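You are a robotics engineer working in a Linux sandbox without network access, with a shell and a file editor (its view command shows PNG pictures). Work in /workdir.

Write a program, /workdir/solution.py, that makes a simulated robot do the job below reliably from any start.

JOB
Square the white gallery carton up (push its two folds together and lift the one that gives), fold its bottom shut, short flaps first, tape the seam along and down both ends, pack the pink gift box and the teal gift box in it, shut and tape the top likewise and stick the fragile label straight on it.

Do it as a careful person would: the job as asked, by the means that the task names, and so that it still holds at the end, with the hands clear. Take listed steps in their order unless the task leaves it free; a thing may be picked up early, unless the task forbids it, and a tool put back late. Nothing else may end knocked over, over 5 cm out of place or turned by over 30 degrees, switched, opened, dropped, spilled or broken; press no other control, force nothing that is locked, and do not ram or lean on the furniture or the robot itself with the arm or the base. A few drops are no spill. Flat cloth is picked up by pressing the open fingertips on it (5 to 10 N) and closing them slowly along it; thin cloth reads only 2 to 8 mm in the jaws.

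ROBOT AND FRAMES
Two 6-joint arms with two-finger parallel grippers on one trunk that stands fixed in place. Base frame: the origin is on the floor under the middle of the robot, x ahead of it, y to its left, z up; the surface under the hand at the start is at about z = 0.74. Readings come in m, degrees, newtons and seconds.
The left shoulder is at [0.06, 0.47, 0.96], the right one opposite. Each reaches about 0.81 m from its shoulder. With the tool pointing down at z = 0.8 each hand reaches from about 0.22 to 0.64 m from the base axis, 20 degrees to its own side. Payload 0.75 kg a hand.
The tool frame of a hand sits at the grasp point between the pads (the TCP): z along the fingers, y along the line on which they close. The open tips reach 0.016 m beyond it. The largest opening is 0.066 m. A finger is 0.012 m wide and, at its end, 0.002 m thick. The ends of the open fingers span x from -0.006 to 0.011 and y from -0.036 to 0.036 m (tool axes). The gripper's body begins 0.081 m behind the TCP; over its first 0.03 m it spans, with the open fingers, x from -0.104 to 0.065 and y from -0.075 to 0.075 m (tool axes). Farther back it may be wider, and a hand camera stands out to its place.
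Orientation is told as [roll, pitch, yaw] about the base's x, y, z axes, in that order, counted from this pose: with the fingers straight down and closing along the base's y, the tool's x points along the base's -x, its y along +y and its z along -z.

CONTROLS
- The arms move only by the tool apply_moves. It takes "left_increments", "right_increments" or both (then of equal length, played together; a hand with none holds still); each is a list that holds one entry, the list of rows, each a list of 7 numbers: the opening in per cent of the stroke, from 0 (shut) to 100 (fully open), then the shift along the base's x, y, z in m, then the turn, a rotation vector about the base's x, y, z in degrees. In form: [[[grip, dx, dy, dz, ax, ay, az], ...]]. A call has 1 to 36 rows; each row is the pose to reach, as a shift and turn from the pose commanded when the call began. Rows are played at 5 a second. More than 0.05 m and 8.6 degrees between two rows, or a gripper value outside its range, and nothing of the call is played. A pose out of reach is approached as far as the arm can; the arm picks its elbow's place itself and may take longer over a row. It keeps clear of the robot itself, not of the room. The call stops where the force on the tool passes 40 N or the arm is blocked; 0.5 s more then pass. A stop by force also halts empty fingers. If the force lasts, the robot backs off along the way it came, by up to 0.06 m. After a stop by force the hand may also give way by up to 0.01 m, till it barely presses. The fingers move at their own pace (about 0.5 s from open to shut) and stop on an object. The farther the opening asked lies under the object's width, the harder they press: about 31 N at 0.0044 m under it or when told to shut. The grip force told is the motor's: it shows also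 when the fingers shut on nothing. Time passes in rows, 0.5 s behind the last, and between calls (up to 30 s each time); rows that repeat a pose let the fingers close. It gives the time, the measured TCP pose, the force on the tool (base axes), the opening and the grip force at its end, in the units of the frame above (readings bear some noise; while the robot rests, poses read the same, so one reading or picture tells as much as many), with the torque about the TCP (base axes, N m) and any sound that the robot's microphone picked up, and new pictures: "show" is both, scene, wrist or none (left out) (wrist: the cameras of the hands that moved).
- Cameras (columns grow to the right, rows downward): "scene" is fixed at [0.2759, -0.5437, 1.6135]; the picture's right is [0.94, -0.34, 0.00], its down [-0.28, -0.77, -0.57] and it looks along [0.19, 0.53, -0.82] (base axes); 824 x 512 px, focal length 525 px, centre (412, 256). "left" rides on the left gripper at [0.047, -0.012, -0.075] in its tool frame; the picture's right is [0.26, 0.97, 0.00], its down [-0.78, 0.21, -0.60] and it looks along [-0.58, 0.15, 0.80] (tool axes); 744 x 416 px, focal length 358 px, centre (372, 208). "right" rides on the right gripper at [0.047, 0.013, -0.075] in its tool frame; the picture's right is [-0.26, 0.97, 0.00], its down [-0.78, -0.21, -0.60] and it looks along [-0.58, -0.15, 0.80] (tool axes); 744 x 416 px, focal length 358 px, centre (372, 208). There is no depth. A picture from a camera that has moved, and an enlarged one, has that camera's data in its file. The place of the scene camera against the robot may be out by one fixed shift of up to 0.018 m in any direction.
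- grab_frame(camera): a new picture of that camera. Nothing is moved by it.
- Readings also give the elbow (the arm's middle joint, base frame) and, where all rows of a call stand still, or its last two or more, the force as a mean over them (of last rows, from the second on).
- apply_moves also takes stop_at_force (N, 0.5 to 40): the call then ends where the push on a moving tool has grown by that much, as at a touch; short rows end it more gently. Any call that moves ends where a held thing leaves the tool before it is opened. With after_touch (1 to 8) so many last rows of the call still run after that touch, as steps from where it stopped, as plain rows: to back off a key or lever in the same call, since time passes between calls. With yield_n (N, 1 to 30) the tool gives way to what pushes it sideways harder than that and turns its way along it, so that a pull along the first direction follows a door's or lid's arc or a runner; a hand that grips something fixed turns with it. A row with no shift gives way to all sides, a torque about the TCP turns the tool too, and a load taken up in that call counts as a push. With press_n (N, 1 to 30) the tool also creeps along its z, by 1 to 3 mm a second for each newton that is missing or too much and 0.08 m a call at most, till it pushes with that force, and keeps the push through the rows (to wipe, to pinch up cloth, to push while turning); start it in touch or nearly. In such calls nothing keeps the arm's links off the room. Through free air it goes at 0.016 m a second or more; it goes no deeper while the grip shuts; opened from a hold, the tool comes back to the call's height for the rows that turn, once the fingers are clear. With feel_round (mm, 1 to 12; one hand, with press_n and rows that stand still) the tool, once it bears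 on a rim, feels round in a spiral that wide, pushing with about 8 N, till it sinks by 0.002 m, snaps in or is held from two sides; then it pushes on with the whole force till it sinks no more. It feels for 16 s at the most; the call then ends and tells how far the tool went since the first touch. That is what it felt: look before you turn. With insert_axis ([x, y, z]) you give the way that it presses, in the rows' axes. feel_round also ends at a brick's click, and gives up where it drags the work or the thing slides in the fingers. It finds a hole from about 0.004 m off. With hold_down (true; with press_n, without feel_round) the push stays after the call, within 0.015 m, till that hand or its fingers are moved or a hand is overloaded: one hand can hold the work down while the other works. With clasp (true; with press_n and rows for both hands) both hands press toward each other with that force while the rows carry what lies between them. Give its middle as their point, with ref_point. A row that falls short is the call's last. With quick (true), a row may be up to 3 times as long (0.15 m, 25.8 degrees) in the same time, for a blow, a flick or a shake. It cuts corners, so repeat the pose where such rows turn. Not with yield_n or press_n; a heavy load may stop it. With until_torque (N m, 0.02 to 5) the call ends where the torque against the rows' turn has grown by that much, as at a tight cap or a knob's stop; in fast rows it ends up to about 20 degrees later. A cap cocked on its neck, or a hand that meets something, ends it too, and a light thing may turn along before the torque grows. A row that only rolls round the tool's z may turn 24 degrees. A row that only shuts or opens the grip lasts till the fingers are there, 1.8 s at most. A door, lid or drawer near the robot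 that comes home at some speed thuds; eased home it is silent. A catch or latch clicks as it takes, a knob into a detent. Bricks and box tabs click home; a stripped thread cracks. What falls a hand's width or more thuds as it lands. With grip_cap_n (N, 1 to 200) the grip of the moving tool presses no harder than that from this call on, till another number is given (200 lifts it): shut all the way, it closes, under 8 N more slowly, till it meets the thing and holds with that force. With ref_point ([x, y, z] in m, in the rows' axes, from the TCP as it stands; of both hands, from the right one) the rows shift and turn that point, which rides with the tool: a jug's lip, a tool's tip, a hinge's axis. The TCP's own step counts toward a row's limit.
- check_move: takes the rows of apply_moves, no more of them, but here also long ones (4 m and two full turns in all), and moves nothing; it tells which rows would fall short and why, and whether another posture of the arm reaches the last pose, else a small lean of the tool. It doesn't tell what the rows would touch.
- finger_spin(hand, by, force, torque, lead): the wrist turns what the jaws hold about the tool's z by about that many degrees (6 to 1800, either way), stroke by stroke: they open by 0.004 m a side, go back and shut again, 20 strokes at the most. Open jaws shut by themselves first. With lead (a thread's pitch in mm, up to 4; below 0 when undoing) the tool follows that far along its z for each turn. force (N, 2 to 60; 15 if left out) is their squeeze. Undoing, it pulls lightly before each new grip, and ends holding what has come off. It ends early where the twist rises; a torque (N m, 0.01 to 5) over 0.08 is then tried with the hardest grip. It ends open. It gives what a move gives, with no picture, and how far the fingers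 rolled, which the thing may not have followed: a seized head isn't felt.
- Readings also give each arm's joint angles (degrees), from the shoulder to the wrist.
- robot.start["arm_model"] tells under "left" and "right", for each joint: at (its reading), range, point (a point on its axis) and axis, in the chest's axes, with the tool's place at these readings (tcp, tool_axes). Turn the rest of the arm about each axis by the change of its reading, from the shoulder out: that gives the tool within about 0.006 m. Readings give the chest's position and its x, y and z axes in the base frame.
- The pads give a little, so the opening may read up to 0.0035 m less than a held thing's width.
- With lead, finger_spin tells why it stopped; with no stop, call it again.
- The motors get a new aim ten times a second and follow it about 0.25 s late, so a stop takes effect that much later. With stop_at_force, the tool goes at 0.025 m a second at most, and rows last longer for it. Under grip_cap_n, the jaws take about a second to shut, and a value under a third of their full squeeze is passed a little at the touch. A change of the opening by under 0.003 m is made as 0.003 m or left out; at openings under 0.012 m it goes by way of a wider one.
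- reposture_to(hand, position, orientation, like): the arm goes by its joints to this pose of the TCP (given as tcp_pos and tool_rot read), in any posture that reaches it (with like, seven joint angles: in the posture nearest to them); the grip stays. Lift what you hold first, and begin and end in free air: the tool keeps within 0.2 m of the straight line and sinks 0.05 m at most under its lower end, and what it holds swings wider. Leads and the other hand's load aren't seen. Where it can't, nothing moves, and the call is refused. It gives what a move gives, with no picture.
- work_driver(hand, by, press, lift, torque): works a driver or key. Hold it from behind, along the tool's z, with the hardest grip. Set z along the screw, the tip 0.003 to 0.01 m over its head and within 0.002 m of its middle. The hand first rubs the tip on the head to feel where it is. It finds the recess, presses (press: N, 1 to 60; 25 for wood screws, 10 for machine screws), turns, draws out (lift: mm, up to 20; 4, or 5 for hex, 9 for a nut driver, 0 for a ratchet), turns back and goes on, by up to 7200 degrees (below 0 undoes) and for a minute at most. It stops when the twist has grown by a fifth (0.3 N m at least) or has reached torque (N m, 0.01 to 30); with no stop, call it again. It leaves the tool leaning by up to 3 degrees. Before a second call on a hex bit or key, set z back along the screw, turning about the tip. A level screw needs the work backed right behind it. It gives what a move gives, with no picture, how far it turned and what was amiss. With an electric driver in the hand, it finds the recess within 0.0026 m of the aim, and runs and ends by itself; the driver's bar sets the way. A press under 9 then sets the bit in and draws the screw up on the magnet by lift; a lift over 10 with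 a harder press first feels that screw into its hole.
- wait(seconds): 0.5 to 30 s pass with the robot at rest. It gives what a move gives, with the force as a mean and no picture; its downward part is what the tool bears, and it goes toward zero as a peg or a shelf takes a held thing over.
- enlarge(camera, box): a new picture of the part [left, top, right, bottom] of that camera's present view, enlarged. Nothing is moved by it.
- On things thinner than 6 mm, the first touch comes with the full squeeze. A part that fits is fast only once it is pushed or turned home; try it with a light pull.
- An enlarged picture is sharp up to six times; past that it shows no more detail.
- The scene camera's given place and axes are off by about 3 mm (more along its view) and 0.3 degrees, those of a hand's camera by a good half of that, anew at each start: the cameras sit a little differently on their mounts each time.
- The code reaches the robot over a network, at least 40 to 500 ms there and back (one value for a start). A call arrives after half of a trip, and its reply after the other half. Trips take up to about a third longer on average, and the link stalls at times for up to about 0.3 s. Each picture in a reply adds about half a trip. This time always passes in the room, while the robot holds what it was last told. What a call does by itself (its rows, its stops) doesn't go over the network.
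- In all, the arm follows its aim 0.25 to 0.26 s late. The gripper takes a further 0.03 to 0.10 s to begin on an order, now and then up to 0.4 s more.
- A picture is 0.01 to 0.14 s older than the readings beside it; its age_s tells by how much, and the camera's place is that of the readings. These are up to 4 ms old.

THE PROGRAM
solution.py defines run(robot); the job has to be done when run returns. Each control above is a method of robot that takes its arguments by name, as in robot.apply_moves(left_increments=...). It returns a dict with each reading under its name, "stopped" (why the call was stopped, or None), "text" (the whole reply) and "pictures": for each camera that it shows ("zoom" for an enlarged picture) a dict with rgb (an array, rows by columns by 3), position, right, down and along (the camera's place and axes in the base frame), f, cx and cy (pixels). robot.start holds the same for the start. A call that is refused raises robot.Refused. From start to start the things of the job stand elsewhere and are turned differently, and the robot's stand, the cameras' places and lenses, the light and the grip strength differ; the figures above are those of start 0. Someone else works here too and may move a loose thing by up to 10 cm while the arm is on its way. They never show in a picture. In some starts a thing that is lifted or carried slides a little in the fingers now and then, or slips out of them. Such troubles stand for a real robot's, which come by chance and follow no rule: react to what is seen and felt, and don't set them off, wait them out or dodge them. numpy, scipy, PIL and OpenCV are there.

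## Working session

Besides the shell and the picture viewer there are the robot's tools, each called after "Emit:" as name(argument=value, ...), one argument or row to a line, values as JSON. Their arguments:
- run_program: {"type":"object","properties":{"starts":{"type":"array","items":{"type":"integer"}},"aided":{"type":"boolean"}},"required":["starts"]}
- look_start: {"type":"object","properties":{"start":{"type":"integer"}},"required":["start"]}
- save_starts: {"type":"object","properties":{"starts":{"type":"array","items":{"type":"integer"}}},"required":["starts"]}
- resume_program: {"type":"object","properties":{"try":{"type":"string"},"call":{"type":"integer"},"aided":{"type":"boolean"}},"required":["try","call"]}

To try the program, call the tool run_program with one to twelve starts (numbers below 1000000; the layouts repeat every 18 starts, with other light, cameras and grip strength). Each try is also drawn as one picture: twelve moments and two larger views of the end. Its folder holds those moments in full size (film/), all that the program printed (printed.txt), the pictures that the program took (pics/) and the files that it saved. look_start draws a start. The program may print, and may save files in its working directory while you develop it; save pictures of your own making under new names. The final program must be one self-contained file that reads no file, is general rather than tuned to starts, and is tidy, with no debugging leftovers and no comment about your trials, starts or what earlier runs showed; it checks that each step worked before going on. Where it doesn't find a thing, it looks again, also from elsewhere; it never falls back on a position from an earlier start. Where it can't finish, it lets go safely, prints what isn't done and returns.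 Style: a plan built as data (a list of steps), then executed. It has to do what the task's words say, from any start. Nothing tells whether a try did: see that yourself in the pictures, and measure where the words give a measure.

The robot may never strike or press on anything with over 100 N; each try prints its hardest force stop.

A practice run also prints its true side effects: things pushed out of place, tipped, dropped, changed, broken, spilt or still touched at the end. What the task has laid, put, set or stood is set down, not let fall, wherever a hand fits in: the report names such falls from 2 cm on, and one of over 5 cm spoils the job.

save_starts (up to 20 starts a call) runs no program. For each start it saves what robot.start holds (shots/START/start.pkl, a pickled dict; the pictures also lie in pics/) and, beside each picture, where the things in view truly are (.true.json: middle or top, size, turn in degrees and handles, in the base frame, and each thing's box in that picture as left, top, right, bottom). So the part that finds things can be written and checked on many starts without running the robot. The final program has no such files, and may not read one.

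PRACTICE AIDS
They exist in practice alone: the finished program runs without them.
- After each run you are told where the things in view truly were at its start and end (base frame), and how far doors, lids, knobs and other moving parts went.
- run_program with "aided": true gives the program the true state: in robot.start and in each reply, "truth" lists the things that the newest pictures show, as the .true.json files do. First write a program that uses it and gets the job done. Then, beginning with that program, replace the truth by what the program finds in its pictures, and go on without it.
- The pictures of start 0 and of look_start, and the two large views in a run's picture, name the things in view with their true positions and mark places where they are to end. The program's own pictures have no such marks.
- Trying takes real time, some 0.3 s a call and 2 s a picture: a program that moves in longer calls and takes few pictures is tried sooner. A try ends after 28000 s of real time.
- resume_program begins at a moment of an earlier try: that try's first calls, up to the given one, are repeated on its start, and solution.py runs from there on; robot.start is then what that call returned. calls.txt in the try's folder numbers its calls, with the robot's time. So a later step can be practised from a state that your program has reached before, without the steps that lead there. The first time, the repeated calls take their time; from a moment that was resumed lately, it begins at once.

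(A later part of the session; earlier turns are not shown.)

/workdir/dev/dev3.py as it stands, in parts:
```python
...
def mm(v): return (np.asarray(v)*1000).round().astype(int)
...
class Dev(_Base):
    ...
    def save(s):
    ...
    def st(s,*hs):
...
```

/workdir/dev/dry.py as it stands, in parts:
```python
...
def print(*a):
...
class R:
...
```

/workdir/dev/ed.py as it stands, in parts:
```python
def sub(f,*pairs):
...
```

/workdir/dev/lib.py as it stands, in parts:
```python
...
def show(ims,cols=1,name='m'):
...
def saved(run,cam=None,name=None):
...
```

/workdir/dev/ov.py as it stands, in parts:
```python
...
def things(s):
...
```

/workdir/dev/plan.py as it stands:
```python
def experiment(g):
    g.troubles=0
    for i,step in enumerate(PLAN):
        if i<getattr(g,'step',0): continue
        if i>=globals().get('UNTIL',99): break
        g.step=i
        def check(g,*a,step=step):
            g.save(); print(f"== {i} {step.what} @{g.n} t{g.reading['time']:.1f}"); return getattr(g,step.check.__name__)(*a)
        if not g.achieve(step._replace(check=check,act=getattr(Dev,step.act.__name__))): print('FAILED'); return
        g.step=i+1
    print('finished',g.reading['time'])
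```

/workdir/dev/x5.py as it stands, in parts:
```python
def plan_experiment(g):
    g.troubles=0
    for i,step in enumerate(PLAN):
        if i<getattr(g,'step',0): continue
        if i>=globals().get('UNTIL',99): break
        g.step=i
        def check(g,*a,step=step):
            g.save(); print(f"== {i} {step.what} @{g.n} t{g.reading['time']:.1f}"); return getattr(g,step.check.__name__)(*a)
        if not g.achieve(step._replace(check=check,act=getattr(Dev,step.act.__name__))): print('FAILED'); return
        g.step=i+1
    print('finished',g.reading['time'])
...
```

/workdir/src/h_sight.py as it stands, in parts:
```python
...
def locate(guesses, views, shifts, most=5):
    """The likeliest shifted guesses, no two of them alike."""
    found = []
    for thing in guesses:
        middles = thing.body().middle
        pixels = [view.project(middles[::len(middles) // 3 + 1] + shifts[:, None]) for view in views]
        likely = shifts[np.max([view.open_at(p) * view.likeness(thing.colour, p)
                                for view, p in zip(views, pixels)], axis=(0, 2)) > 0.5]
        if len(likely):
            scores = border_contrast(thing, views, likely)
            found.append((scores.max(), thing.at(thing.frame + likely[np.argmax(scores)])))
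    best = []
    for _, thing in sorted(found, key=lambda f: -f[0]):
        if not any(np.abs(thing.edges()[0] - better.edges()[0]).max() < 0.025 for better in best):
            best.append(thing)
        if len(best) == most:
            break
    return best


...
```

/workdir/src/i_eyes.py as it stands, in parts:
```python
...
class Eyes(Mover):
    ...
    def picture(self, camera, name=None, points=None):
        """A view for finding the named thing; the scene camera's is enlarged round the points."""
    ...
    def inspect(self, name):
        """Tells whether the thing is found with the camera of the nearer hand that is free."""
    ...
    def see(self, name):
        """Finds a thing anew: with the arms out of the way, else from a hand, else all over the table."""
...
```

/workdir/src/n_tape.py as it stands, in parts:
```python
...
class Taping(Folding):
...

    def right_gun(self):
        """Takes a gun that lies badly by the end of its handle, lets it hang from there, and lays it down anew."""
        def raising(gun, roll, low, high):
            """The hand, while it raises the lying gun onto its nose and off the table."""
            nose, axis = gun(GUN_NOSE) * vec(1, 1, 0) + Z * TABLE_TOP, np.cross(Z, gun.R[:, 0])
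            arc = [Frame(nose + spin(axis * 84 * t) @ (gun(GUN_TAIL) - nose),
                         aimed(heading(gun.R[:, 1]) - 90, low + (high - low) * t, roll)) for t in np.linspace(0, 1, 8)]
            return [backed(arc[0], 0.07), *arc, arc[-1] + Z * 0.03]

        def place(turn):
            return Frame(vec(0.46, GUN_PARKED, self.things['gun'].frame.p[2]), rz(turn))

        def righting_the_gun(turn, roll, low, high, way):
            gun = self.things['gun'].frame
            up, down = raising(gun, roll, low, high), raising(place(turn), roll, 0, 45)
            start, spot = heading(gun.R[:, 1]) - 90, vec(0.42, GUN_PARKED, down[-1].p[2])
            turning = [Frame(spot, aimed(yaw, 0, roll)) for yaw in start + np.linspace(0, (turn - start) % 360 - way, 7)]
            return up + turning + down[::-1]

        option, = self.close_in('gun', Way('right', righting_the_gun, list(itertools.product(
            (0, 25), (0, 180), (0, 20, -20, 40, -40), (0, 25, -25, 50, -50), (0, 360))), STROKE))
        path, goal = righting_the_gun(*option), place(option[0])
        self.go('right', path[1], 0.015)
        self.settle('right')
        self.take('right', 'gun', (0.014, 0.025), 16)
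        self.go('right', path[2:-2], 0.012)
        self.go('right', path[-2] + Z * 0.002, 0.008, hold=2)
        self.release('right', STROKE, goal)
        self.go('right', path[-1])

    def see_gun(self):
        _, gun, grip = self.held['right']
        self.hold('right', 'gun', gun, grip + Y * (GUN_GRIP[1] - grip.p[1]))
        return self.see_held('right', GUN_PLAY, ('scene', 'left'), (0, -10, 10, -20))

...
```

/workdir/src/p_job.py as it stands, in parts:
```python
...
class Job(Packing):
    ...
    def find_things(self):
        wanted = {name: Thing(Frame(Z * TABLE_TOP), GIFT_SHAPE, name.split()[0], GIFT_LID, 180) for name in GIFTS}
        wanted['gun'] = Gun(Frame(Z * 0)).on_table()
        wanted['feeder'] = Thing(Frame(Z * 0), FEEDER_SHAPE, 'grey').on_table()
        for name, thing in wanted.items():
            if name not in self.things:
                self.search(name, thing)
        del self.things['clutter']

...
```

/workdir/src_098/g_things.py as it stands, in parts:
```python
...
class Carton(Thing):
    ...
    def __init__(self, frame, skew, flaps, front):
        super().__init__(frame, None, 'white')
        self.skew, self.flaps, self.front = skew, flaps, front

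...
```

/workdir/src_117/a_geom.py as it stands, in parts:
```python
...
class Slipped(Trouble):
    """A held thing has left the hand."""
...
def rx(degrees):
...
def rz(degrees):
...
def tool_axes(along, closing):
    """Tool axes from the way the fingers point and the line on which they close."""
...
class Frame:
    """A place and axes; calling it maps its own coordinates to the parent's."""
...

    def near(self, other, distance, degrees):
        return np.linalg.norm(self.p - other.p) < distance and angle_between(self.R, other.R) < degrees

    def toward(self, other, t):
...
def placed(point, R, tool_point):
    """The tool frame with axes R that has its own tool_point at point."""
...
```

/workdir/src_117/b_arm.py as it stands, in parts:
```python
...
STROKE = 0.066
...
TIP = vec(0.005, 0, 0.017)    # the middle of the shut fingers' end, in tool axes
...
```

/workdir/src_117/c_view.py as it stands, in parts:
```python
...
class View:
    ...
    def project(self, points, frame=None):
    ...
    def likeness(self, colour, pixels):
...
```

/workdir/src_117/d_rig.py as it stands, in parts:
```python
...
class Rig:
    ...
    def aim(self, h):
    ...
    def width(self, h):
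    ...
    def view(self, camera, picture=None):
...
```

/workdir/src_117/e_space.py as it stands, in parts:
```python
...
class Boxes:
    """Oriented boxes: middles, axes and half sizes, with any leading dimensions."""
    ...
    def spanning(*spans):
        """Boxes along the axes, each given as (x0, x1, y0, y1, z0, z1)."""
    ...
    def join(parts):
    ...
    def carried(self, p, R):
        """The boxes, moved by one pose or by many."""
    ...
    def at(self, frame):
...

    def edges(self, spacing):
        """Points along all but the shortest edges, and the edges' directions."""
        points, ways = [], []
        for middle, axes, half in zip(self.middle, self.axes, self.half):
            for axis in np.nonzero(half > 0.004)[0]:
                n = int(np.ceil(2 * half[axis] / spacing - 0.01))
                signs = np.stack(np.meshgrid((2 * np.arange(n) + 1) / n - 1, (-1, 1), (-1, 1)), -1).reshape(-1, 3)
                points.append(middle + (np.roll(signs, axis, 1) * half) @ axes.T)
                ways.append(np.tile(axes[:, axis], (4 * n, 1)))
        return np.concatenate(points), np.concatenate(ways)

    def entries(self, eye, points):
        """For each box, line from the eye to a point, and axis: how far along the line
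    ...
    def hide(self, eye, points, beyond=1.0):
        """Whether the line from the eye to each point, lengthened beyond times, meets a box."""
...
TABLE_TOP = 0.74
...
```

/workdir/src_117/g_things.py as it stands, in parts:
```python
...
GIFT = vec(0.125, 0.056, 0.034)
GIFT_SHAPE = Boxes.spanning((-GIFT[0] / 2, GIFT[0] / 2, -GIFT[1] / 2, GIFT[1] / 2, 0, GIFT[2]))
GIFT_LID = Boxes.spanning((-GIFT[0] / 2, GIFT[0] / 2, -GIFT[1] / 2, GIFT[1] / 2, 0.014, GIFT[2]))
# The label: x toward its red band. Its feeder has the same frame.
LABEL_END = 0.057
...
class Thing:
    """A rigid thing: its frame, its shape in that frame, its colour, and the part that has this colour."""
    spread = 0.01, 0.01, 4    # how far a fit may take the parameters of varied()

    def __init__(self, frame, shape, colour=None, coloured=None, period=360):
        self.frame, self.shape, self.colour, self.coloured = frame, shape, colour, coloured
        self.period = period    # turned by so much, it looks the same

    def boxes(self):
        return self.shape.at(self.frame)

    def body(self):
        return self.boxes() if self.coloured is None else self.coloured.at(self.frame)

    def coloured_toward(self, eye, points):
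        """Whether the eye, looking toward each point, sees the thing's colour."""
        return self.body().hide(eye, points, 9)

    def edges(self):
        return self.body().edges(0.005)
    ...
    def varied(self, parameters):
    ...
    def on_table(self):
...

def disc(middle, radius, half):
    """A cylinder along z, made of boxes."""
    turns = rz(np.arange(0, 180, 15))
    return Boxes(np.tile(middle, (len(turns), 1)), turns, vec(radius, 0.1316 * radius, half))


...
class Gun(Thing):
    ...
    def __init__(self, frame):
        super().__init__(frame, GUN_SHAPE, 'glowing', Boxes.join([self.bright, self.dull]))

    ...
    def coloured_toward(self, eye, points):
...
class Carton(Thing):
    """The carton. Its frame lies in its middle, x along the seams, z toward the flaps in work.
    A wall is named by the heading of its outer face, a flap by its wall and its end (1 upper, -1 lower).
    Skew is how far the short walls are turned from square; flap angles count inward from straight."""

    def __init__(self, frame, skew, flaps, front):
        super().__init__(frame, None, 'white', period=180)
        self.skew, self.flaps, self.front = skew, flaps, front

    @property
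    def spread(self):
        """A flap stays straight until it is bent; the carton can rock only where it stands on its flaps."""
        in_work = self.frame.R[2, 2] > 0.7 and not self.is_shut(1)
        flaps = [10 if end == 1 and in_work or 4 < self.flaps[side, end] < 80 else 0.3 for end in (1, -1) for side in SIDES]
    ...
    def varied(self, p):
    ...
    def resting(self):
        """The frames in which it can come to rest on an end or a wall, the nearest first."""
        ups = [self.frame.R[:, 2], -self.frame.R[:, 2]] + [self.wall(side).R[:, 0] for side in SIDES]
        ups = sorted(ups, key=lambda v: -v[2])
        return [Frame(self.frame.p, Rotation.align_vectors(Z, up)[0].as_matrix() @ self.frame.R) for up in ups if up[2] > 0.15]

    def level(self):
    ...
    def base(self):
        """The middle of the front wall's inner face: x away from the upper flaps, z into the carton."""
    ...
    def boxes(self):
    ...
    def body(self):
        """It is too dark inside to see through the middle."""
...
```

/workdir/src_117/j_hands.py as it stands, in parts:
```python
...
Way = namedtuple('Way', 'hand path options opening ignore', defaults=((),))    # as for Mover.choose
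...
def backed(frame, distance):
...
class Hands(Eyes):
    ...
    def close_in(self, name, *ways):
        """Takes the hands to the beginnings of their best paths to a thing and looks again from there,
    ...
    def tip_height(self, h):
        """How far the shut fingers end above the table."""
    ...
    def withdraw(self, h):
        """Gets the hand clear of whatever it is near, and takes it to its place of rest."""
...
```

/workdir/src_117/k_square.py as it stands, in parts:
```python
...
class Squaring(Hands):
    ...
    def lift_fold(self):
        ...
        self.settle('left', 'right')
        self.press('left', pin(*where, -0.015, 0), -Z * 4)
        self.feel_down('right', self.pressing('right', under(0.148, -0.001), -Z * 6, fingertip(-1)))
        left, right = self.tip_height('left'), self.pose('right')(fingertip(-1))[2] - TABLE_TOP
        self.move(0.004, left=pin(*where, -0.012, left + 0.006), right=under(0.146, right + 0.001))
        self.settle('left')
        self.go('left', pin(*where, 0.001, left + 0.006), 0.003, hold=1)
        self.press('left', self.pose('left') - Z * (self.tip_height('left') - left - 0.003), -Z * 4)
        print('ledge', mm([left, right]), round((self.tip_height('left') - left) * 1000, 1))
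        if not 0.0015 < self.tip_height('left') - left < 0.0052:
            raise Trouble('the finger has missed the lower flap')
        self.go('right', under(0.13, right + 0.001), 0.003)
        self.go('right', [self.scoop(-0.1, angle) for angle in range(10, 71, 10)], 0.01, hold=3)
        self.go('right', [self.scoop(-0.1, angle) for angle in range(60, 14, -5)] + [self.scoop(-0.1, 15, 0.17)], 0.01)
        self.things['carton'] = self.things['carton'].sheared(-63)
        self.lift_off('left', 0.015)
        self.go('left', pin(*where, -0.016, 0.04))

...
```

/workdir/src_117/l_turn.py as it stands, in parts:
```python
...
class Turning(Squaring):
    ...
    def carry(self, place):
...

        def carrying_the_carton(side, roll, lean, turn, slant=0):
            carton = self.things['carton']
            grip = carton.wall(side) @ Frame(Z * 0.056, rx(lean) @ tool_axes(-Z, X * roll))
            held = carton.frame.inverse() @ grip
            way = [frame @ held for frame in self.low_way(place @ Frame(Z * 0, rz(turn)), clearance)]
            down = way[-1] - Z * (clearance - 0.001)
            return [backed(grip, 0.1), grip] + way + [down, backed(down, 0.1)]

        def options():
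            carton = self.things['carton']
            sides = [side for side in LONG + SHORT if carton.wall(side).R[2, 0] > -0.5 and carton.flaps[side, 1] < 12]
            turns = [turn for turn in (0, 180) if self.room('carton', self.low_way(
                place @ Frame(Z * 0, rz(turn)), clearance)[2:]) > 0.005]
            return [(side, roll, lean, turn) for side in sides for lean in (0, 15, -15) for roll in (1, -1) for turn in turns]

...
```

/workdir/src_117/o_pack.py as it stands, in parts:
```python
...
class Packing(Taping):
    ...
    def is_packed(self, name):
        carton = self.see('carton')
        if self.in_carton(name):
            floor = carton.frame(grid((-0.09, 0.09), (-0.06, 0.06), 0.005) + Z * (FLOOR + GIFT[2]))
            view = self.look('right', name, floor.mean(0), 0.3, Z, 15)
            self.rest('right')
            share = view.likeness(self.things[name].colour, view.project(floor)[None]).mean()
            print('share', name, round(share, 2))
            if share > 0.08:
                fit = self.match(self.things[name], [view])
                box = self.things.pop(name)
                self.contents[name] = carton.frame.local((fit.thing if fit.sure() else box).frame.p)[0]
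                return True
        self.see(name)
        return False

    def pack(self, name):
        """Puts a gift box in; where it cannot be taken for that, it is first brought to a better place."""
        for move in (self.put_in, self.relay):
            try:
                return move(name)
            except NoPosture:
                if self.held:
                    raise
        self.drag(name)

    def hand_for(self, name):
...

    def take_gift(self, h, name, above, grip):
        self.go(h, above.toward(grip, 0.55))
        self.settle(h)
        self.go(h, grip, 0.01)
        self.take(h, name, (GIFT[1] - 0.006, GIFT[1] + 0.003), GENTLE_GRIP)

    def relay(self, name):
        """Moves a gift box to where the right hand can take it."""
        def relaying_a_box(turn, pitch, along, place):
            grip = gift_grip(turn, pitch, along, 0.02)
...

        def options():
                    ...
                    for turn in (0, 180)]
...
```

```bash
cd /workdir; python3 - <<'E'
s=open('/workdir/src/n_tape.py').read()
f=s[s.index('    def right_gun'):s.index('    def see_gun')]
import textwrap
f=textwrap.dedent(f).replace('def right_gun','def flip_gun').replace("rz(turn))","rz(turn)@rx(180))").replace("(turn - start) % 360","(turn + 180 - start) % 360").replace("(0, 25), (0, 180)","(25, 0), (0, 180)")
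open('/workdir/dev/x6.py','w').write(f+open('/workdir/dev/plan.py').read().replace('def experiment','def plan_experiment')+'''
def experiment(g):
    mv=g.move
    def move(*a,**k):
        import inspect; f=[x for x in inspect.stack()[1:] if x.function not in('go','press','move','lift_off')][0]
        if f.function in('flip_gun','right_gun') and isinstance(k.get('right'),list):
            for i in range(0,len(k['right']),3):
                mv(*a,right=k['right'][i:i+3]); g.picture('scene','trace'); g.picture('right','trace'); t=g.truth['red tape gun']
                print(' trace',g.n,i,mm(t['centre']),t['yaw'],t['tilt'],t['foot_top_z'],t['n']); g.st('right')
        else: mv(*a,**k)
    g.move=move
    flip_gun(g); g.withdraw('right'); g.see('gun'); g.save(); print(f"== flipped @{g.n} t{g.reading['time']:.1f}")
    plan_experiment(g)
''')
E
dev/mk dev/x6.py UNTIL=15 PATIENCE=2
```

```text
built
```

Emit:
resume_program(
  try="116_start25",
  call=558,
  aided=true,
)

```text
start 25: the program ran to its end; ended at 1135 s after 0 calls; force stops 0; side effects: none; picture: runs/118_start25/film.png
truly, at the start (base frame, m): pink gift box middle [0.302, 0.265, 0.757], turned -81.0 degrees; white gallery carton inside top [0.375, -0.02, 0.813], turned -90.0 degrees; teal gift box middle [0.408, 0.231, 0.757], turned -88.0 degrees; fragile label middle [0.542, 0.253, 0.815], turned -86.0 degrees; white gallery carton front bottom flap middle [0.334, -0.02, 0.742], turned to 0.0 degrees (shut 90.0, open 0.0); white gallery carton left bottom flap middle [0.338, 0.01, 0.748], turned to 0.0 degrees (shut 90.0, open 0.0); white gallery carton back bottom flap middle [0.334, -0.16, 0.751], turned to 0.0 degrees (shut 90.0, open 0.0); label feeder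 middle [0.568, 0.254, 0.777], turned -86.0 degrees; white gallery carton left wall middle [0.42, 0.01, 0.748], turned to 2.0 degrees (shut 90.0, open 0.0); white gallery carton back wall middle [0.42, -0.16, 0.751], turned to 178.0 degrees (shut 90.0, open 0.0); white gallery carton right bottom flap middle [0.338, -0.19, 0.744], turned to -0.0 degrees (shut 90.0, open 0.0); white gallery carton right wall middle [0.42, -0.19, 0.744], turned to 2.0 degrees (shut 90.0, open 0.0); white gallery carton left top flap middle [0.502, 0.01, 0.748], turned to 0.0 degrees (shut 90.0, open 0.0); white gallery carton front top flap middle [0.506, -0.02, 0.742], turned to 0.0 degrees (shut 90.0, open 0.0); white gallery carton back top flap middle [0.506, -0.16, 0.751], turned to 0.0 degrees (shut 90.0, open 0.0); white gallery carton right top flap middle [0.502, -0.19, 0.744], turned to -0.0 degrees (shut 90.0, open 0.0)
truly, at the end (base frame, m): white gallery carton middle [0.485, -0.101, 0.792], turned -46.0 degrees; teal gift box middle [0.419, -0.138, 0.763], turned 44.0 degrees; fragile label middle [0.542, 0.253, 0.815], turned -86.0 degrees; red tape gun middle [0.446, -0.542, 0.769], turned 21.0 degrees; white gallery carton back top flap middle [0.404, -0.187, 0.868], turned to 45.0 degrees (shut 90.0, open 0.0); label feeder middle [0.568, 0.254, 0.777], turned -86.0 degrees; white gallery carton back wall middle [0.386, -0.205, 0.792], turned to 92.4 degrees (shut 90.0, open 0.0); white gallery carton right top flap middle [0.48, -0.202, 0.84], turned to 88.3 degrees (shut 90.0, open 0.0); white gallery carton right wall middle [0.506, -0.226, 0.792], turned to 87.6 degrees (shut 90.0, open 0.0); white gallery carton front top flap middle [0.468, -0.118, 0.87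], turned to 42.1 degrees (shut 90.0, open 0.0); white gallery carton left top flap middle [0.39, -0.104, 0.836], turned to 94.7 degrees (shut 90.0, open 0.0)
truly, parts that move: white gallery carton front bottom flap turns from 90 (shut) to 0 (open) degrees: 0 at the start, -1.5 to 90.6 on the way, 90.2 at the end; white gallery carton left bottom flap turns from 90 (shut) to 0 (open) degrees: 0 at the start, -0.6 to 160.3 on the way, 89.9 at the end; white gallery carton back bottom flap turns from 90 (shut) to 0 (open) degrees: 0 at the start, -1.5 to 90.4 on the way, 90.2 at the end; white gallery carton left wall turns from 90 (shut) to 0 (open) degrees: 2 at the start, 2 to 135 on the way, 87.6 at the end; white gallery carton back wall turns from 90 (shut) to 0 (open) degrees: 178 at the start, 45 to 178 on the way, 92.4 at the end; white gallery carton right bottom flap turns from 90 (shut) to 0 (open) degrees: -0 at the start, -0 to 155.4 on the way, 89.9 at the end; white gallery carton right wall turns from 90 (shut) to 0 (open) degrees: 2 at the start, 2 to 135 on the way, 87.6 at the end; white gallery carton left top flap turns from 90 (shut) to 0 (open) degrees: 0 at the start, 0 to 158.5 on the way, 94.7 at the end
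```

```bash
cd /workdir; dev/log 118 20 300
```

```text
#### 118_start25
resumed (np.float64(0.0009), -116, '/workdir/runs/116_start25/st/559.pkl')
TROUBLE NoPosture('the right hand has no posture for righting the gun') ['experiment:2757', 'flip_gun:2724', 'close_in:1478', 'approach:2654', 'approach:793', 'choose:773']
end call 559 real 0 cpu 1
```

```bash
cd /workdir; sed -i 's/roll, 0, 45)/roll, 0, -45)/' dev/x6.py; dev/mk dev/x6.py UNTIL=15 PATIENCE=2
```

```text
built
```

Emit:
resume_program(
  try="116_start25",
  call=558,
  aided=true,
)

```text
start 25: the program ran to its end; ended at 1522 s after 209 calls; force stops 0; side effects: none; picture: runs/119_start25/film.png
truly, at the start (base frame, m): pink gift box middle [0.302, 0.265, 0.757], turned -81.0 degrees; white gallery carton inside top [0.375, -0.02, 0.813], turned -90.0 degrees; teal gift box middle [0.408, 0.231, 0.757], turned -88.0 degrees; fragile label middle [0.542, 0.253, 0.815], turned -86.0 degrees; white gallery carton front bottom flap middle [0.334, -0.02, 0.742], turned to 0.0 degrees (shut 90.0, open 0.0); white gallery carton left bottom flap middle [0.338, 0.01, 0.748], turned to 0.0 degrees (shut 90.0, open 0.0); white gallery carton back bottom flap middle [0.334, -0.16, 0.751], turned to 0.0 degrees (shut 90.0, open 0.0); label feeder middle [0.568, 0.254, 0.777], turned -86.0 degrees; white gallery carton left wall middle [0.42, 0.01, 0.748], turned to 2.0 degrees (shut 90.0, open 0.0); white gallery carton back wall middle [0.42, -0.16, 0.751], turned to 178.0 degrees (shut 90.0, open 0.0); white gallery carton right bottom flap middle [0.338, -0.19, 0.744], turned to -0.0 degrees (shut 90.0, open 0.0); white gallery carton right wall middle [0.42, -0.19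, 0.744], turned to 2.0 degrees (shut 90.0, open 0.0); white gallery carton left top flap middle [0.502, 0.01, 0.748], turned to 0.0 degrees (shut 90.0, open 0.0); white gallery carton front top flap middle [0.506, -0.02, 0.742], turned to 0.0 degrees (shut 90.0, open 0.0); white gallery carton back top flap middle [0.506, -0.16, 0.751], turned to 0.0 degrees (shut 90.0, open 0.0); white gallery carton right top flap middle [0.502, -0.19, 0.744], turned to -0.0 degrees (shut 90.0, open 0.0)
truly, at the end (base frame, m): white gallery carton middle [0.486, -0.102, 0.792], turned -46.0 degrees; fragile label middle [0.542, 0.253, 0.815], turned -86.0 degrees; red tape gun middle [0.45, -0.437, 0.769], turned 20.0 degrees; white gallery carton back wall middle [0.386, -0.206, 0.792], turned to 92.4 degrees (shut 90.0, open 0.0); white gallery carton back top flap middle [0.412, -0.181, 0.843], turned to 90.3 degrees (shut 90.0, open 0.0); white gallery carton right top flap middle [0.481, -0.202, 0.838], turned to 91.4 degrees (shut 90.0, open 0.0); white gallery carton right wall middle [0.507, -0.227, 0.792], turned to 87.6 degrees (shut 90.0, open 0.0); white gallery carton back bottom flap middle [0.412, -0.181, 0.742], turned to 90.0 degrees (shut 90.0, open 0.0); white gallery carton front top flap middle [0.46, -0.126, 0.843], turned to 90.5 degrees (shut 90.0, open 0.0); white gallery carton left top flap middle [0.391, -0.105, 0.836], turned to 94.7 degrees (shut 90.0, open 0.0); label feeder middle [0.568, 0.254, 0.777], turned -86.0 degrees; white gallery carton left wall middle [0.365, -0.081, 0.792], turned to 87.6 degrees (shut 90.0, open 0.0)
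truly, parts that move: white gallery carton front bottom flap turns from 90 (shut) to 0 (open) degrees: 0 at the start, 0 to 0 on the way, 0 at the end; white gallery carton left bottom flap turns from 90 (shut) to 0 (open) degrees: 0 at the start, 0 to 0 on the way, 0 at the end; white gallery carton back bottom flap turns from 90 (shut) to 0 (open) degrees: 0 at the start, 0 to 90.2 on the way, 90 at the end; white gallery carton left wall turns from 90 (shut) to 0 (open) degrees: 2 at the start, 2 to 87.7 on the way, 87.6 at the end; white gallery carton back wall turns from 90 (shut) to 0 (open) degrees: 178 at the start, 92.3 to 178 on the way, 92.4 at the end; white gallery carton right bottom flap turns from 90 (shut) to 0 (open) degrees: -0 at the start, -0 to -0 on the way, -0 at the end; white gallery carton right wall turns from 90 (shut) to 0 (open) degrees: 2 at the start, 2 to 87.7 on the way, 87.6 at the end; white gallery carton left top flap turns from 90 (shut) to 0 (open) degrees: 0 at the start, 0 to 94.7 on the way, 94.7 at the end
```

```bash
cd /workdir; dev/log - 120 150 | grep -v "^  gun"
```

```text
#### 119_start25
resumed (np.float64(0.0009), -118, '/workdir/runs/118_start25/st/559.pkl')
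   560 r righting_the_gun [25, 0, 0, 25, 360]
  see 562 gun 1v b0.99 s0.08 T[ 446 -542  769] yaw21.0 tilt0 d[-8 -1  0] dyaw-0.4
 trace 570 0 [ 496 -525  847] 20.0 35 [0.735, 0.959] 570
  [570] t=1150 r p[ 0.3827 -0.5821  0.9301] e[-2  0 -4] F[-0.5  0.  -9.7] w0.0219 g14.8
 trace 573 3 [ 593 -488  886] 20.0 66 [0.734, 1.038] 573
  [573] t=1155 r p[ 0.5293 -0.5267  1.0203] e[-1  0 -5] F[-13.7   2.3  -6.6] w0.0219 g14.6
 trace 576 6 [ 400 -531  907] -160.0 102 [0.751, 1.063] 576
  [576] t=1160 r p[ 0.4213 -0.5389  1.0555] e[ 1  1 -7] F[14.2 -2.2 -1. ] w0.0219 g14.2
 trace 579 9 [ 432 -512  906] 119.0 101 [0.748, 1.063] 579
  [579] t=1165 r p[ 0.4191 -0.5398  1.0552] e[-1  0 -7] F[ 8.3 -0.7 -3.5] w0.0219 g14.5
 trace 582 12 [ 451 -546  906] 28.0 100 [0.75, 1.063] 582
  [582] t=1170 r p[ 0.4178 -0.5397  1.0561] e[-2  0 -6] F[-1.9 -0.3 -9.1] w0.0219 g14.3
 trace 585 15 [ 608 -463  882] 34.0 116 [0.727, 1.036] 585
  [585] t=1176 r p[ 0.5382 -0.4841  1.0191] e[ 1  1 -7] F[12.2 -2.2 -0.3] w0.0224 g15.9
 trace 588 18 [ 518 -509  839] 28.0 147 [0.728, 0.949] 588
  [588] t=1181 r p[ 0.3945 -0.5494  0.9313] e[-1  2 -3] F[10.3 -2.7  0.2] w0.0224 g15.4
 trace 591 21 [ 486 -530  788] 25.0 171 [0.735, 0.84] 591
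  [591] t=1185 r p[ 0.3414 -0.5749  0.8274] e[ 1  2 -1] F[2.9 0.3 3.6] w0.0219 g14.5
  see 599 gun 1v b0.91 s0.06 T[ 474 -530  768] yaw25.0 tilt174 d[-8  3  1] dyaw-1.4
== flipped @598 t1200.3
== 13 tape the top @598 t1200.3
   600 r righting_the_gun [0, 0, 0, -25, 0]
   unsure 602 1v b1.00 s0.60
  see 602 gun 1v b1.00 s0.60 T[ 472 -530  767] yaw24.0 tilt176 d[-6  3  2] dyaw-0.4
   unsure 606 1v b0.65 s0.11
  see 606 gun 1v b0.65 s0.11 T[ 470 -526  767] yaw24.0 tilt175 d[-4 -1  2] dyaw-0.4
  see 616 gun 1v b0.91 s0.06 T[ 465 -521  767] yaw23.0 tilt174 d[-8  1  2] dyaw-1.6
  search 616 gun T[ 465 -521  767] yaw23.0 tilt174 d[-8  1  2] dyaw-1.6
   617 r righting_the_gun [0, 0, 0, -25, 0]
   unsure 619 1v b1.00 s0.57
  see 619 gun 1v b1.00 s0.57 T[ 463 -519  767] yaw23.0 tilt175 d[-6 -1  2] dyaw-1.6
 trace 628 0 [ 509 -504  844] 21.0 145 [0.733, 0.956] 628
  [628] t=1256 r p[ 0.3892 -0.5279  0.9285] e[-2 -1 -6] F[ -1.1  -0.7 -10. ] w0.0219 g14.5
 trace 631 3 [ 604 -466  888] 22.0 113 [0.734, 1.041] 631
  [631] t=1261 r p[ 0.5358 -0.4712  1.0177] e[-1 -1 -8] F[-13.6  -0.2  -7.2] w0.0219 g13.9
 trace 634 6 [ 417 -562  915] -160.0 80 [0.758, 1.071] 634
  [634] t=1268 r p[ 0.4225 -0.539   1.0551] e[ 3  1 -7] F[14.3 -2.   0.3] w0.0219 g14.4
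 trace 637 9 [ 445 -556  914] -90.0 81 [0.756, 1.071] 637
  [637] t=1272 r p[ 0.42   -0.541   1.0548] e[ 0 -1 -8] F[ 9.8 -1.3 -1.7] w0.0219 g14.6
 trace 640 12 [ 443 -526  914] -7.0 83 [0.757, 1.071] 640
  [640] t=1276 r p[ 0.4193 -0.5411  1.055 ] e[-1 -1 -7] F[ 5.3 -0.8 -4.7] w0.0219 g13.7
 trace 643 15 [ 617 -547  885] -9.0 67 [0.729, 1.041] 643
  [643] t=1282 r p[ 0.5526 -0.5561  1.0185] e[ 0  1 -7] F[12.8 -2.6 -1.6] w0.0224 g15.1
 trace 646 18 [ 515 -544  845] -2.0 35 [0.732, 0.959] 646
  [646] t=1287 r p[ 0.3952 -0.5572  0.9317] e[-1  0 -3] F[11.8 -2.2 -0.8] w0.0221 g14.7
 trace 649 21 [ 474 -543  794] -1.0 10 [0.736, 0.851] 649
  [649] t=1291 r p[ 0.3362 -0.5576  0.828 ] e[ 0 -1 -1] F[ 2.7 -0.7  3.6] w0.0219 g14.4
   655 r taking_the_gun [7, 35]
  see 657 gun 1v b0.96 s0.14 T[ 462 -543  769] yaw0.0 tilt0 d[-10   0   0] dyaw-0.8
   671 l holding_the_flaps [0, 45]
  see 674 carton 2v b0.96 s0.07 T[ 435 -153  792] psi134 up1.00 sk2 [95,45,88,42] [90,90,90,90] | d[-6  0  2] r[-1  0  0] sk1 [8,0,-1,1] [6,0,7,0]
  see 682 carton 2v b0.94 s0.08 T[ 435 -153  792] psi134 up1.00 sk2 [95,90,90,90] [90,90,90,90] | d[-7 -1  1] r[0 0 0] sk1 [8,0,-2,0] [6,0,7,0]
   685 r starting_the_strip [-43]
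  TEXT 694 ['heard: rip, snap, rip']
  TEXT 695 ['heard: snap, rip']
  TEXT 696 ['heard: rip']
  TEXT 709 ['heard: rip']
  TEXT 711 ['heard: rip']
  TEXT 712 ['heard: rip']
  TEXT 713 ['heard: rip']
  TEXT 718 ['heard: rip']
  TEXT 719 ['heard: rip']
  TEXT 720 ['heard: rip']
== near wall @721 t1416.7
   726 l steadying_the_carton [0.05, -0.045, 130, 50, 180]
  TEXT 736 ['heard: rip']
  TEXT 741 ['heard: rip']
  TEXT 742 ['heard: rip']
  TEXT 743 ['heard: rip, snap, rip']
  TEXT 746 ['heard: snap']
   750 r laying_the_gun [0, 10]
== 13 tape the top @753 t1497.8
  see 755 carton 1v b1.00 s0.11 T[ 436 -154  792] psi134 up1.00 sk2 [95,90,91,90] [90,90,90,90] | d[-7  0  1] r[0 0 0] sk1 [8,0,-4,0] [6,0,7,0]
== 14 put the gun back @763 t1518.2
  see 768 gun 1v b0.98 s0.06 T[ 450 -437  769] yaw20.0 tilt0 d[-9  0  0] dyaw0.2
finished 1522.3
end call 768 real 529 cpu 17
```

```bash
cd /workdir; cat > dev/t3.py <<'E'
exec(open('/workdir/dev/ed.py').read())
sub('src/k_square.py',"        print('ledge', mm([left, right]), round((self.tip_height('left') - left) * 1000, 1))\n","")
sub('src/o_pack.py',"""            share = view.likeness(self.things[name].colour, view.project(floor)[None]).mean()
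            print('share', name, round(share, 2))
            if share > 0.08:
""","""            if view.likeness(self.things[name].colour, view.project(floor)[None]).mean() > 0.08:
""")
sub('src/l_turn.py',"(side, roll, lean, turn, slant=0)","(side, roll, lean, turn)")
E
python3 dev/t3.py; cat > dev/x7.py <<'E'
def experiment(g):
    mv=g.move
    def move(*a,**k):
        import inspect; f=[x for x in inspect.stack()[1:] if x.function not in('go','press','move','lift_off')][0]
        if f.function=='put_in' and 'path[2:4]' in f.code_context[0] and DROPS:
            t=DROPS.pop(0); A,B=k['right']
            if t is not None:
                mv(*a,right=[g.aim('right').toward(A,min(1,t))]+([A.toward(B,t-1)] if t>1 else []))
                print(' dropping at',t,mm(g.carried('right').frame.p))
                try:
                    mv(hold=8,options={'grip_cap_n':1},right=0.0)
                    mv(hold=3,right=g.width('right')+0.002); mv(hold=3,right=0.0); raise Slipped('dev')
                finally:
                    n=g.held['right'].name; g.picture('scene','trace'); g.picture('right','trace'); print(' fell',g.n,g.truth[n])
        mv(*a,**k)
    g.move=move
    plan_experiment(g)
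E
sed 's/def experiment/def plan_experiment/' dev/plan.py >> dev/x7.py; dev/mk dev/x7.py UNTIL=10 PATIENCE=9 "DROPS=[0.7,1.0,1.25,1.5,1.75,2.0]"
```

```text
built
```

Emit:
resume_program(
  try="116_start28",
  call=398,
  aided=true,
)

```text
start 28: the program ran to its end; ended at 1357 s after 365 calls; force stops 0; side effects: pk rose was dropped, not set down; pink gift box was let fall 11 cm into its place; picture: runs/120_start28/film.png
truly, at the start (base frame, m): white gallery carton middle [0.47, -0.07, 0.742], turned -90.0 degrees; pink gift box middle [0.384, 0.211, 0.757], turned -86.0 degrees; white gallery carton inside top [0.425, -0.07, 0.813], turned -90.0 degrees; teal gift box middle [0.47, 0.209, 0.757], turned -83.0 degrees; fragile label middle [0.586, 0.203, 0.815], turned -84.0 degrees; white gallery carton left bottom flap middle [0.388, -0.04, 0.748], turned to 0.0 degrees (shut 90.0, open 0.0); white gallery carton front bottom flap middle [0.384, -0.07, 0.742], turned to 0.0 degrees (shut 90.0, open 0.0); white gallery carton back bottom flap middle [0.384, -0.21, 0.751], turned to 0.0 degrees (shut 90.0, open 0.0); white gallery carton left wall middle [0.47, -0.04, 0.748], turned to 2.0 degrees (shut 90.0, open 0.0); label feeder middle [0.612, 0.205, 0.777], turned -84.0 degrees; white gallery carton right bottom flap middle [0.388, -0.24, 0.744], turned to -0.0 degrees (shut 90.0, open 0.0); white gallery carton back wall middle [0.47, -0.21, 0.751], turned to 178.0 degrees (shut 90.0, open 0.0); white gallery carton right wall middle [0.47, -0.24, 0.744], turned to 2.0 degrees (shut 90.0, open 0.0); white gallery carton left top flap middle [0.552, -0.04, 0.748], turned to 0.0 degrees (shut 90.0, open 0.0); white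 gallery carton front top flap middle [0.556, -0.07, 0.742], turned to 0.0 degrees (shut 90.0, open 0.0); white gallery carton back top flap middle [0.556, -0.21, 0.751], turned to 0.0 degrees (shut 90.0, open 0.0)
truly, at the end (base frame, m): white gallery carton middle [0.509, -0.252, 0.792], turned -68.0 degrees; pink gift box middle [0.415, -0.103, 0.757], turned 105.0 degrees; teal gift box middle [0.47, 0.209, 0.757], turned -83.0 degrees; fragile label middle [0.586, 0.203, 0.815], turned -84.0 degrees; white gallery carton back top flap middle [0.376, -0.308, 0.879], turned to -0.2 degrees (shut 90.0, open 0.0); white gallery carton right top flap middle [0.481, -0.374, 0.875], turned to 0.0 degrees (shut 90.0, open 0.0); white gallery carton back wall middle [0.376, -0.308, 0.792], turned to 90.8 degrees (shut 90.0, open 0.0); white gallery carton right wall middle [0.481, -0.374, 0.792], turned to 89.2 degrees (shut 90.0, open 0.0); white gallery carton left top flap middle [0.407, -0.193, 0.874], turned to 13.9 degrees (shut 90.0, open 0.0); white gallery carton front top flap middle [0.508, -0.252, 0.879], turned to 1.1 degrees (shut 90.0, open 0.0); white gallery carton right bottom flap middle [0.467, -0.341, 0.748], turned to 94.0 degrees (shut 90.0, open 0.0); white gallery carton left wall middle [0.404, -0.185, 0.792], turned to 89.2 degrees (shut 90.0, open 0.0); white gallery carton left bottom flap middle [0.418, -0.218, 0.749], turned to 95.6 degrees (shut 90.0, open 0.0); white gallery carton front bottom flap middle [0.476, -0.265, 0.742], turned to 90.7 degrees (shut 90.0, open 0.0); red tape gun middle [0.509, -0.55, 0.769], turned -18.0 degrees; label feeder middle [0.612, 0.205, 0.777], turned -84.0 degrees
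truly, parts that move: white gallery carton left bottom flap turns from 90 (shut) to 0 (open) degrees: 0 at the start, 0 to 95.6 on the way, 95.6 at the end; white gallery carton front bottom flap turns from 90 (shut) to 0 (open) degrees: 0 at the start, 0 to 90.7 on the way, 90.7 at the end; white gallery carton back bottom flap turns from 90 (shut) to 0 (open) degrees: 0 at the start, 0 to 90.6 on the way, 90.6 at the end; white gallery carton left wall turns from 90 (shut) to 0 (open) degrees: 2 at the start, 2 to 89.2 on the way, 89.2 at the end; white gallery carton right bottom flap turns from 90 (shut) to 0 (open) degrees: -0 at the start, -0 to 94 on the way, 94 at the end; white gallery carton back wall turns from 90 (shut) to 0 (open) degrees: 178 at the start, 90.8 to 178 on the way, 90.8 at the end; white gallery carton right wall turns from 90 (shut) to 0 (open) degrees: 2 at the start, 2 to 89.2 on the way, 89.2 at the end; white gallery carton left top flap turns from 90 (shut) to 0 (open) degrees: 0 at the start, 0 to 13.9 on the way, 13.9 at the end
```

```bash
cd /workdir; dev/log - 120 190 | grep -v "carton [12]v"
```

```text
#### 120_start28
resumed (np.float64(0.0009), -117, '/workdir/runs/117_start28/st/398.pkl')
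== 8 pack the pink gift box @398 t832.9
  see 401 pink g 1v b1.00 s0.37 T[412 -52 757] yaw-53.0 tilt0 d[-1  1  0] dyaw-0.8
   402 r packing_a_box [180]
  see 405 pink g 2v b1.00 s0.33 T[412 -52 757] yaw-53.0 tilt0 d[-1  0  0] dyaw-0.4
 dropping at 0.7 [411 -52 880]
 fell 421 {'name': 'pink gift box', 'centre': [0.415, -0.103, 0.757], 'size': [0.125, 0.056, 0.034], 'yaw': 105.0, 'tilt': 180, 'foot_top_z': [0.74, 0.774], 'n': 421}
pack the pink gift box: dev
   at 421 ['put_in:2348', 'go:1471', 'move:2713']
   unsure 425 1v b0.15 s0.99
  see 425 pink g 1v b0.15 s0.99 T[ 415 -103  757] yaw105.0 tilt180 d[-4 51  0] dyaw21.6
   unsure 429 1v b0.20 s0.74
  see 429 pink g 1v b0.20 s0.74 T[ 415 -103  757] yaw105.0 tilt180 d[-4 51  0] dyaw21.6
== 8 pack the pink gift box @459 t922.6
   unsure 463 1v b0.20 s1.00
  see 463 pink g 1v b0.20 s1.00 T[ 415 -103  757] yaw105.0 tilt180 d[-4 51  0] dyaw21.6
   unsure 467 1v b0.18 s0.69
  see 467 pink g 1v b0.18 s0.69 T[ 415 -103  757] yaw105.0 tilt180 d[-4 51  0] dyaw21.6
pack the pink gift box: the pink gift box was not found
   at 497 ['is_packed:2262', 'see:1427', 'search:2649', 'search:1449']
== 8 pack the pink gift box @497 t976.9
   unsure 501 1v b0.17 s1.00
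  see 501 pink g 1v b0.17 s1.00 T[ 415 -103  757] yaw105.0 tilt180 d[-4 51  0] dyaw21.6
   unsure 505 1v b0.18 s0.72
  see 505 pink g 1v b0.18 s0.72 T[ 415 -103  757] yaw105.0 tilt180 d[-4 51  0] dyaw21.6
pack the pink gift box: the pink gift box was not found
   at 535 ['is_packed:2262', 'see:1427', 'search:2649', 'search:1449']
== 8 pack the pink gift box @535 t1031.0
   unsure 539 1v b0.17 s1.00
  see 539 pink g 1v b0.17 s1.00 T[ 415 -103  757] yaw105.0 tilt180 d[-4 51  0] dyaw21.6
   unsure 543 1v b0.20 s0.43
  see 543 pink g 1v b0.20 s0.43 T[ 415 -103  757] yaw105.0 tilt180 d[-4 51  0] dyaw21.6
pack the pink gift box: the pink gift box was not found
   at 573 ['is_packed:2262', 'see:1427', 'search:2649', 'search:1449']
== 8 pack the pink gift box @573 t1085.2
   unsure 577 1v b0.17 s1.00
  see 577 pink g 1v b0.17 s1.00 T[ 415 -103  757] yaw105.0 tilt180 d[-4 51  0] dyaw21.6
   unsure 581 1v b0.17 s0.25
  see 581 pink g 1v b0.17 s0.25 T[ 415 -103  757] yaw105.0 tilt180 d[-4 51  0] dyaw21.6
pack the pink gift box: the pink gift box was not found
   at 611 ['is_packed:2262', 'see:1427', 'search:2649', 'search:1449']
== 8 pack the pink gift box @611 t1139.5
   unsure 615 1v b0.14 s1.00
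  see 615 pink g 1v b0.14 s1.00 T[ 415 -103  757] yaw105.0 tilt180 d[-4 51  0] dyaw21.6
   unsure 619 1v b0.20 s0.43
  see 619 pink g 1v b0.20 s0.43 T[ 415 -103  757] yaw105.0 tilt180 d[-4 51  0] dyaw21.6
pack the pink gift box: the pink gift box was not found
   at 649 ['is_packed:2262', 'see:1427', 'search:2649', 'search:1449']
== 8 pack the pink gift box @649 t1193.7
   unsure 653 1v b0.15 s1.00
  see 653 pink g 1v b0.15 s1.00 T[ 415 -103  757] yaw105.0 tilt180 d[-4 51  0] dyaw21.6
   unsure 657 1v b0.18 s0.72
  see 657 pink g 1v b0.18 s0.72 T[ 415 -103  757] yaw105.0 tilt180 d[-4 51  0] dyaw21.6
pack the pink gift box: the pink gift box was not found
   at 687 ['is_packed:2262', 'see:1427', 'search:2649', 'search:1449']
== 8 pack the pink gift box @687 t1247.8
   unsure 691 1v b0.18 s1.00
  see 691 pink g 1v b0.18 s1.00 T[ 415 -103  757] yaw105.0 tilt180 d[-4 51  0] dyaw21.6
   unsure 695 1v b0.18 s0.43
  see 695 pink g 1v b0.18 s0.43 T[ 415 -103  757] yaw105.0 tilt180 d[-4 51  0] dyaw21.6
pack the pink gift box: the pink gift box was not found
   at 725 ['is_packed:2262', 'see:1427', 'search:2649', 'search:1449']
== 8 pack the pink gift box @725 t1302.4
   unsure 729 1v b0.15 s1.00
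  see 729 pink g 1v b0.15 s1.00 T[ 415 -103  757] yaw105.0 tilt180 d[-4 51  0] dyaw21.6
   unsure 733 1v b0.22 s0.43
  see 733 pink g 1v b0.22 s0.43 T[ 415 -103  757] yaw105.0 tilt180 d[-4 51  0] dyaw21.6
pack the pink gift box: the pink gift box was not found
   at 763 ['is_packed:2262', 'see:1427', 'search:2649', 'search:1449']
FAILED
end call 763 real 499 cpu 30
```

```bash
cd /workdir; cat > dev/t3.py <<'E'
exec(open('/workdir/dev/lib.py').read())
D={d['n']:d for d in saved('120') if 420<d['n']<432}
print([(n,d['camera']) for n,d in D.items()])
show([cv2.resize(D[n]['view'].rgb,(744,440)) for n in (425,428) if n in D],2)
E
python3 dev/t3.py
```

```text
[(421, 'right'), (425, 'scene'), (428, 'left'), (431, 'scene')]
```

View /workdir/pics/m.png

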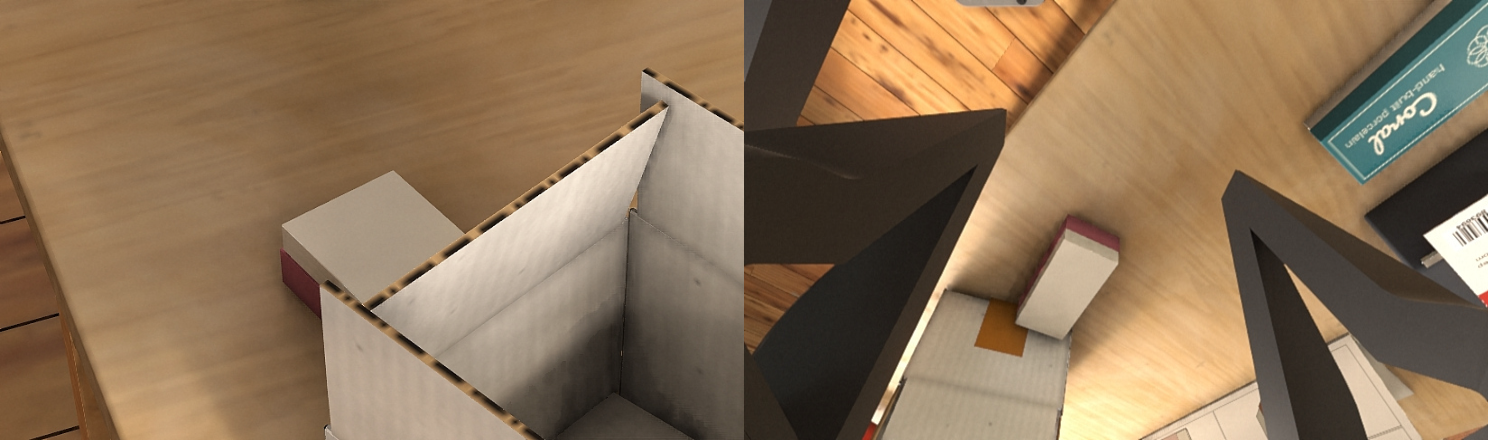

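```bash
cd /workdir; cat > dev/t3.py <<'E'
exec(open('/workdir/dev/ed.py').read())
sub('src/a_geom.py','''    def near(self, other''','''    def righted(self, up):
        """The frame, turned the shortest way till this direction points up."""
        return Frame(self.p, Rotation.align_vectors(Z, up)[0].as_matrix() @ self.R)

    def near(self, other''')
sub('src/g_things.py',
'''GIFT_SHAPE = Boxes.spanning((-GIFT[0] / 2, GIFT[0] / 2, -GIFT[1] / 2, GIFT[1] / 2, 0, GIFT[2]))
GIFT_LID = Boxes.spanning((-GIFT[0] / 2, GIFT[0] / 2, -GIFT[1] / 2, GIFT[1] / 2, 0.014, GIFT[2]))
''','''GIFT_SHAPE, GIFT_LID, GIFT_BASE = (Boxes.spanning((-GIFT[0] / 2, GIFT[0] / 2, -GIFT[1] / 2, GIFT[1] / 2, *span))
                                   for span in ((0, GIFT[2]), (0.014, GIFT[2]), (0, 0.014)))
''',
'''    """A rigid thing: its frame, its shape in that frame, its colour, and the part that has this colour."""
    spread = 0.01, 0.01, 4    # how far a fit may take the parameters of varied()

    def __init__(self, frame, shape, colour=None, coloured=None, period=360):
        self.frame, self.shape, self.colour, self.coloured = frame, shape, colour, coloured
        self.period = period    # turned by so much, it looks the same
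''','''    """A rigid thing: its frame, its shape in that frame, its colour, and the parts with and without this colour."""
    spread = 0.01, 0.01, 4    # how far a fit may take the parameters of varied()
    period = 360              # turned by so much, its forms look the same

    def __init__(self, frame, shape, colour=None, coloured=None, plain=None):
        self.frame, self.shape, self.colour = frame, shape, colour
        self.parts = [coloured or shape] + ([plain] if plain else [])
''',
'''        return self.boxes() if self.coloured is None else self.coloured.at(self.frame)
''','''        return Boxes.join(self.parts).at(self.frame)
''',
'''        return self.body().hide(eye, points, 9)
''','''        coloured, *plain = (part.at(self.frame).entries(eye, points).max(-1).min(0) for part in self.parts)
        return coloured < (plain[0] if plain else np.inf)
''',
'''def disc(middle''','''class Gift(Thing):
    """A gift box; it is known by the colour of its lid."""
    period = 180

    def __init__(self, frame, colour):
        super().__init__(frame, GIFT_SHAPE, colour, GIFT_LID, GIFT_BASE)

    def forms(self):
        """Dropped, it may come to lie on any face."""
        ups = sorted([*self.frame.R.T, *-self.frame.R.T], key=lambda up: -up[2])
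        return [self.at(self.frame.righted(up)).on_table() for up in ups]

    def is_upright(self):
        return self.frame.R[2, 2] > 0.7


def disc(middle''',
"'glowing', Boxes.join([self.bright, self.dull]))","'glowing', self.bright, self.dull)",
'''    def coloured_toward(self, eye, points):
        bright, dull = (part.at(self.frame).entries(eye, points).max(-1).min(0) for part in (self.bright, self.dull))
        return bright < dull

''','',
'''        super().__init__(frame, None, 'white', period=180)''','''        super().__init__(frame, None, 'white')''',
'''flap angles count inward from straight."""
''','''flap angles count inward from straight."""
    period = 180
''',
'''        ups = sorted(ups, key=lambda v: -v[2])
        return [Frame(self.frame.p, Rotation.align_vectors(Z, up)[0].as_matrix() @ self.frame.R) for up in ups if up[2] > 0.15]
''','''        return [self.frame.righted(up) for up in sorted(ups, key=lambda up: -up[2]) if up[2] > 0.15]
''')
sub('src/h_sight.py','''        middles = thing.body().middle
        pixels = [view.project(middles[::len(middles) // 3 + 1] + shifts[:, None]) for view in views]
''','''        faces = thing.body().faces(3)
        pixels = [view.project(faces + shifts[:, None]) for view in views]
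''')
sub('src/e_space.py','''    def edges(self, spacing):''','''    def faces(self, most):
        """Points just inside the faces of a few of the boxes."""
        some = slice(None, None, len(self.middle) // most + 1)
        reach = np.swapaxes(self.axes[some] * np.maximum(self.half[some, None] - 0.003, 0), 1, 2)
        return (self.middle[some, None] + np.concatenate([reach, -reach], 1)).reshape(-1, 3)

    def edges(self, spacing):''')
sub('src/p_job.py',"Thing(Frame(Z * TABLE_TOP), GIFT_SHAPE, name.split()[0], GIFT_LID, 180)","Gift(Frame(Z * TABLE_TOP), name.split()[0])")
sub('src/o_pack.py','''        for move in (self.put_in, self.relay):
''','''        if not self.things[name].is_upright():
            return self.tilt(name)
        for move in (self.put_in, self.relay):
''','''    def take_gift(self, h, name, above, grip):
''','''    def take_gift(self, h, name, above, grip):
        width = np.abs(grip.R[:, 1] @ self.things[name].frame.R) @ GIFT
''',"(GIFT[1] - 0.006, GIFT[1] + 0.003)","(width - 0.006, width + 0.005)",
'''    def relay(self, name):''','''    def tilt(self, name):
        """Gives a fallen gift box a quarter turn: onto an end, or from there onto its base."""
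        def tilting_a_box(end, roll, yaw, place):
            box = self.things[name]
            before, on_end = box.frame.R[2].round(), abs(box.frame.R[2, 0]) > 0.7    # which way is up, in its own axes
            after = Z if on_end else X * end
            grip = placed(Z * GIFT[2] / 2 + 0.03 * (before if on_end else after),
                          tool_axes(-before - after, roll * np.cross(before, after)), TIP)
            goal = box.frame.righted(box.frame.R @ after)
            goal = Frame(place or box.frame(0, 0, GIFT[2] / 2), rz(yaw) @ goal.R)
            way = [box.at(box.frame.toward(goal, t)).on_table().frame @ grip for t in np.linspace(0, 1, 7)]
            return [backed(way[0], 0.07), way[0], *[frame + Z * 0.03 for frame in way], way[-1], backed(way[-1], 0.07)]

        h = self.hand_for(name)
        path = tilting_a_box(*self.close_in(name, Way(h, tilting_a_box, options, STROKE))[0])

    def relay(self, name):''')
E
python3 dev/t3.py; grep -n "period\|\.coloured\b" src/*.py dev/dev3.py dev/dry.py dev/mc.py
```

```text
src/a_geom.py:81:def wrap(degrees, period=360):
src/a_geom.py:82:    return (degrees + period / 2) % period - period / 2
src/g_things.py:32:    period = 360              # turned by so much, its forms look the same
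src/g_things.py:76:    period = 180
src/g_things.py:137:    period = 180
src/i_eyes.py:225:        guesses = [form.moved(0, 0, turn) for form in thing.forms() for turn in range(-thing.period // 2, thing.period // 2, 10)]
dev/dev3.py:10:Thing.period=360
```

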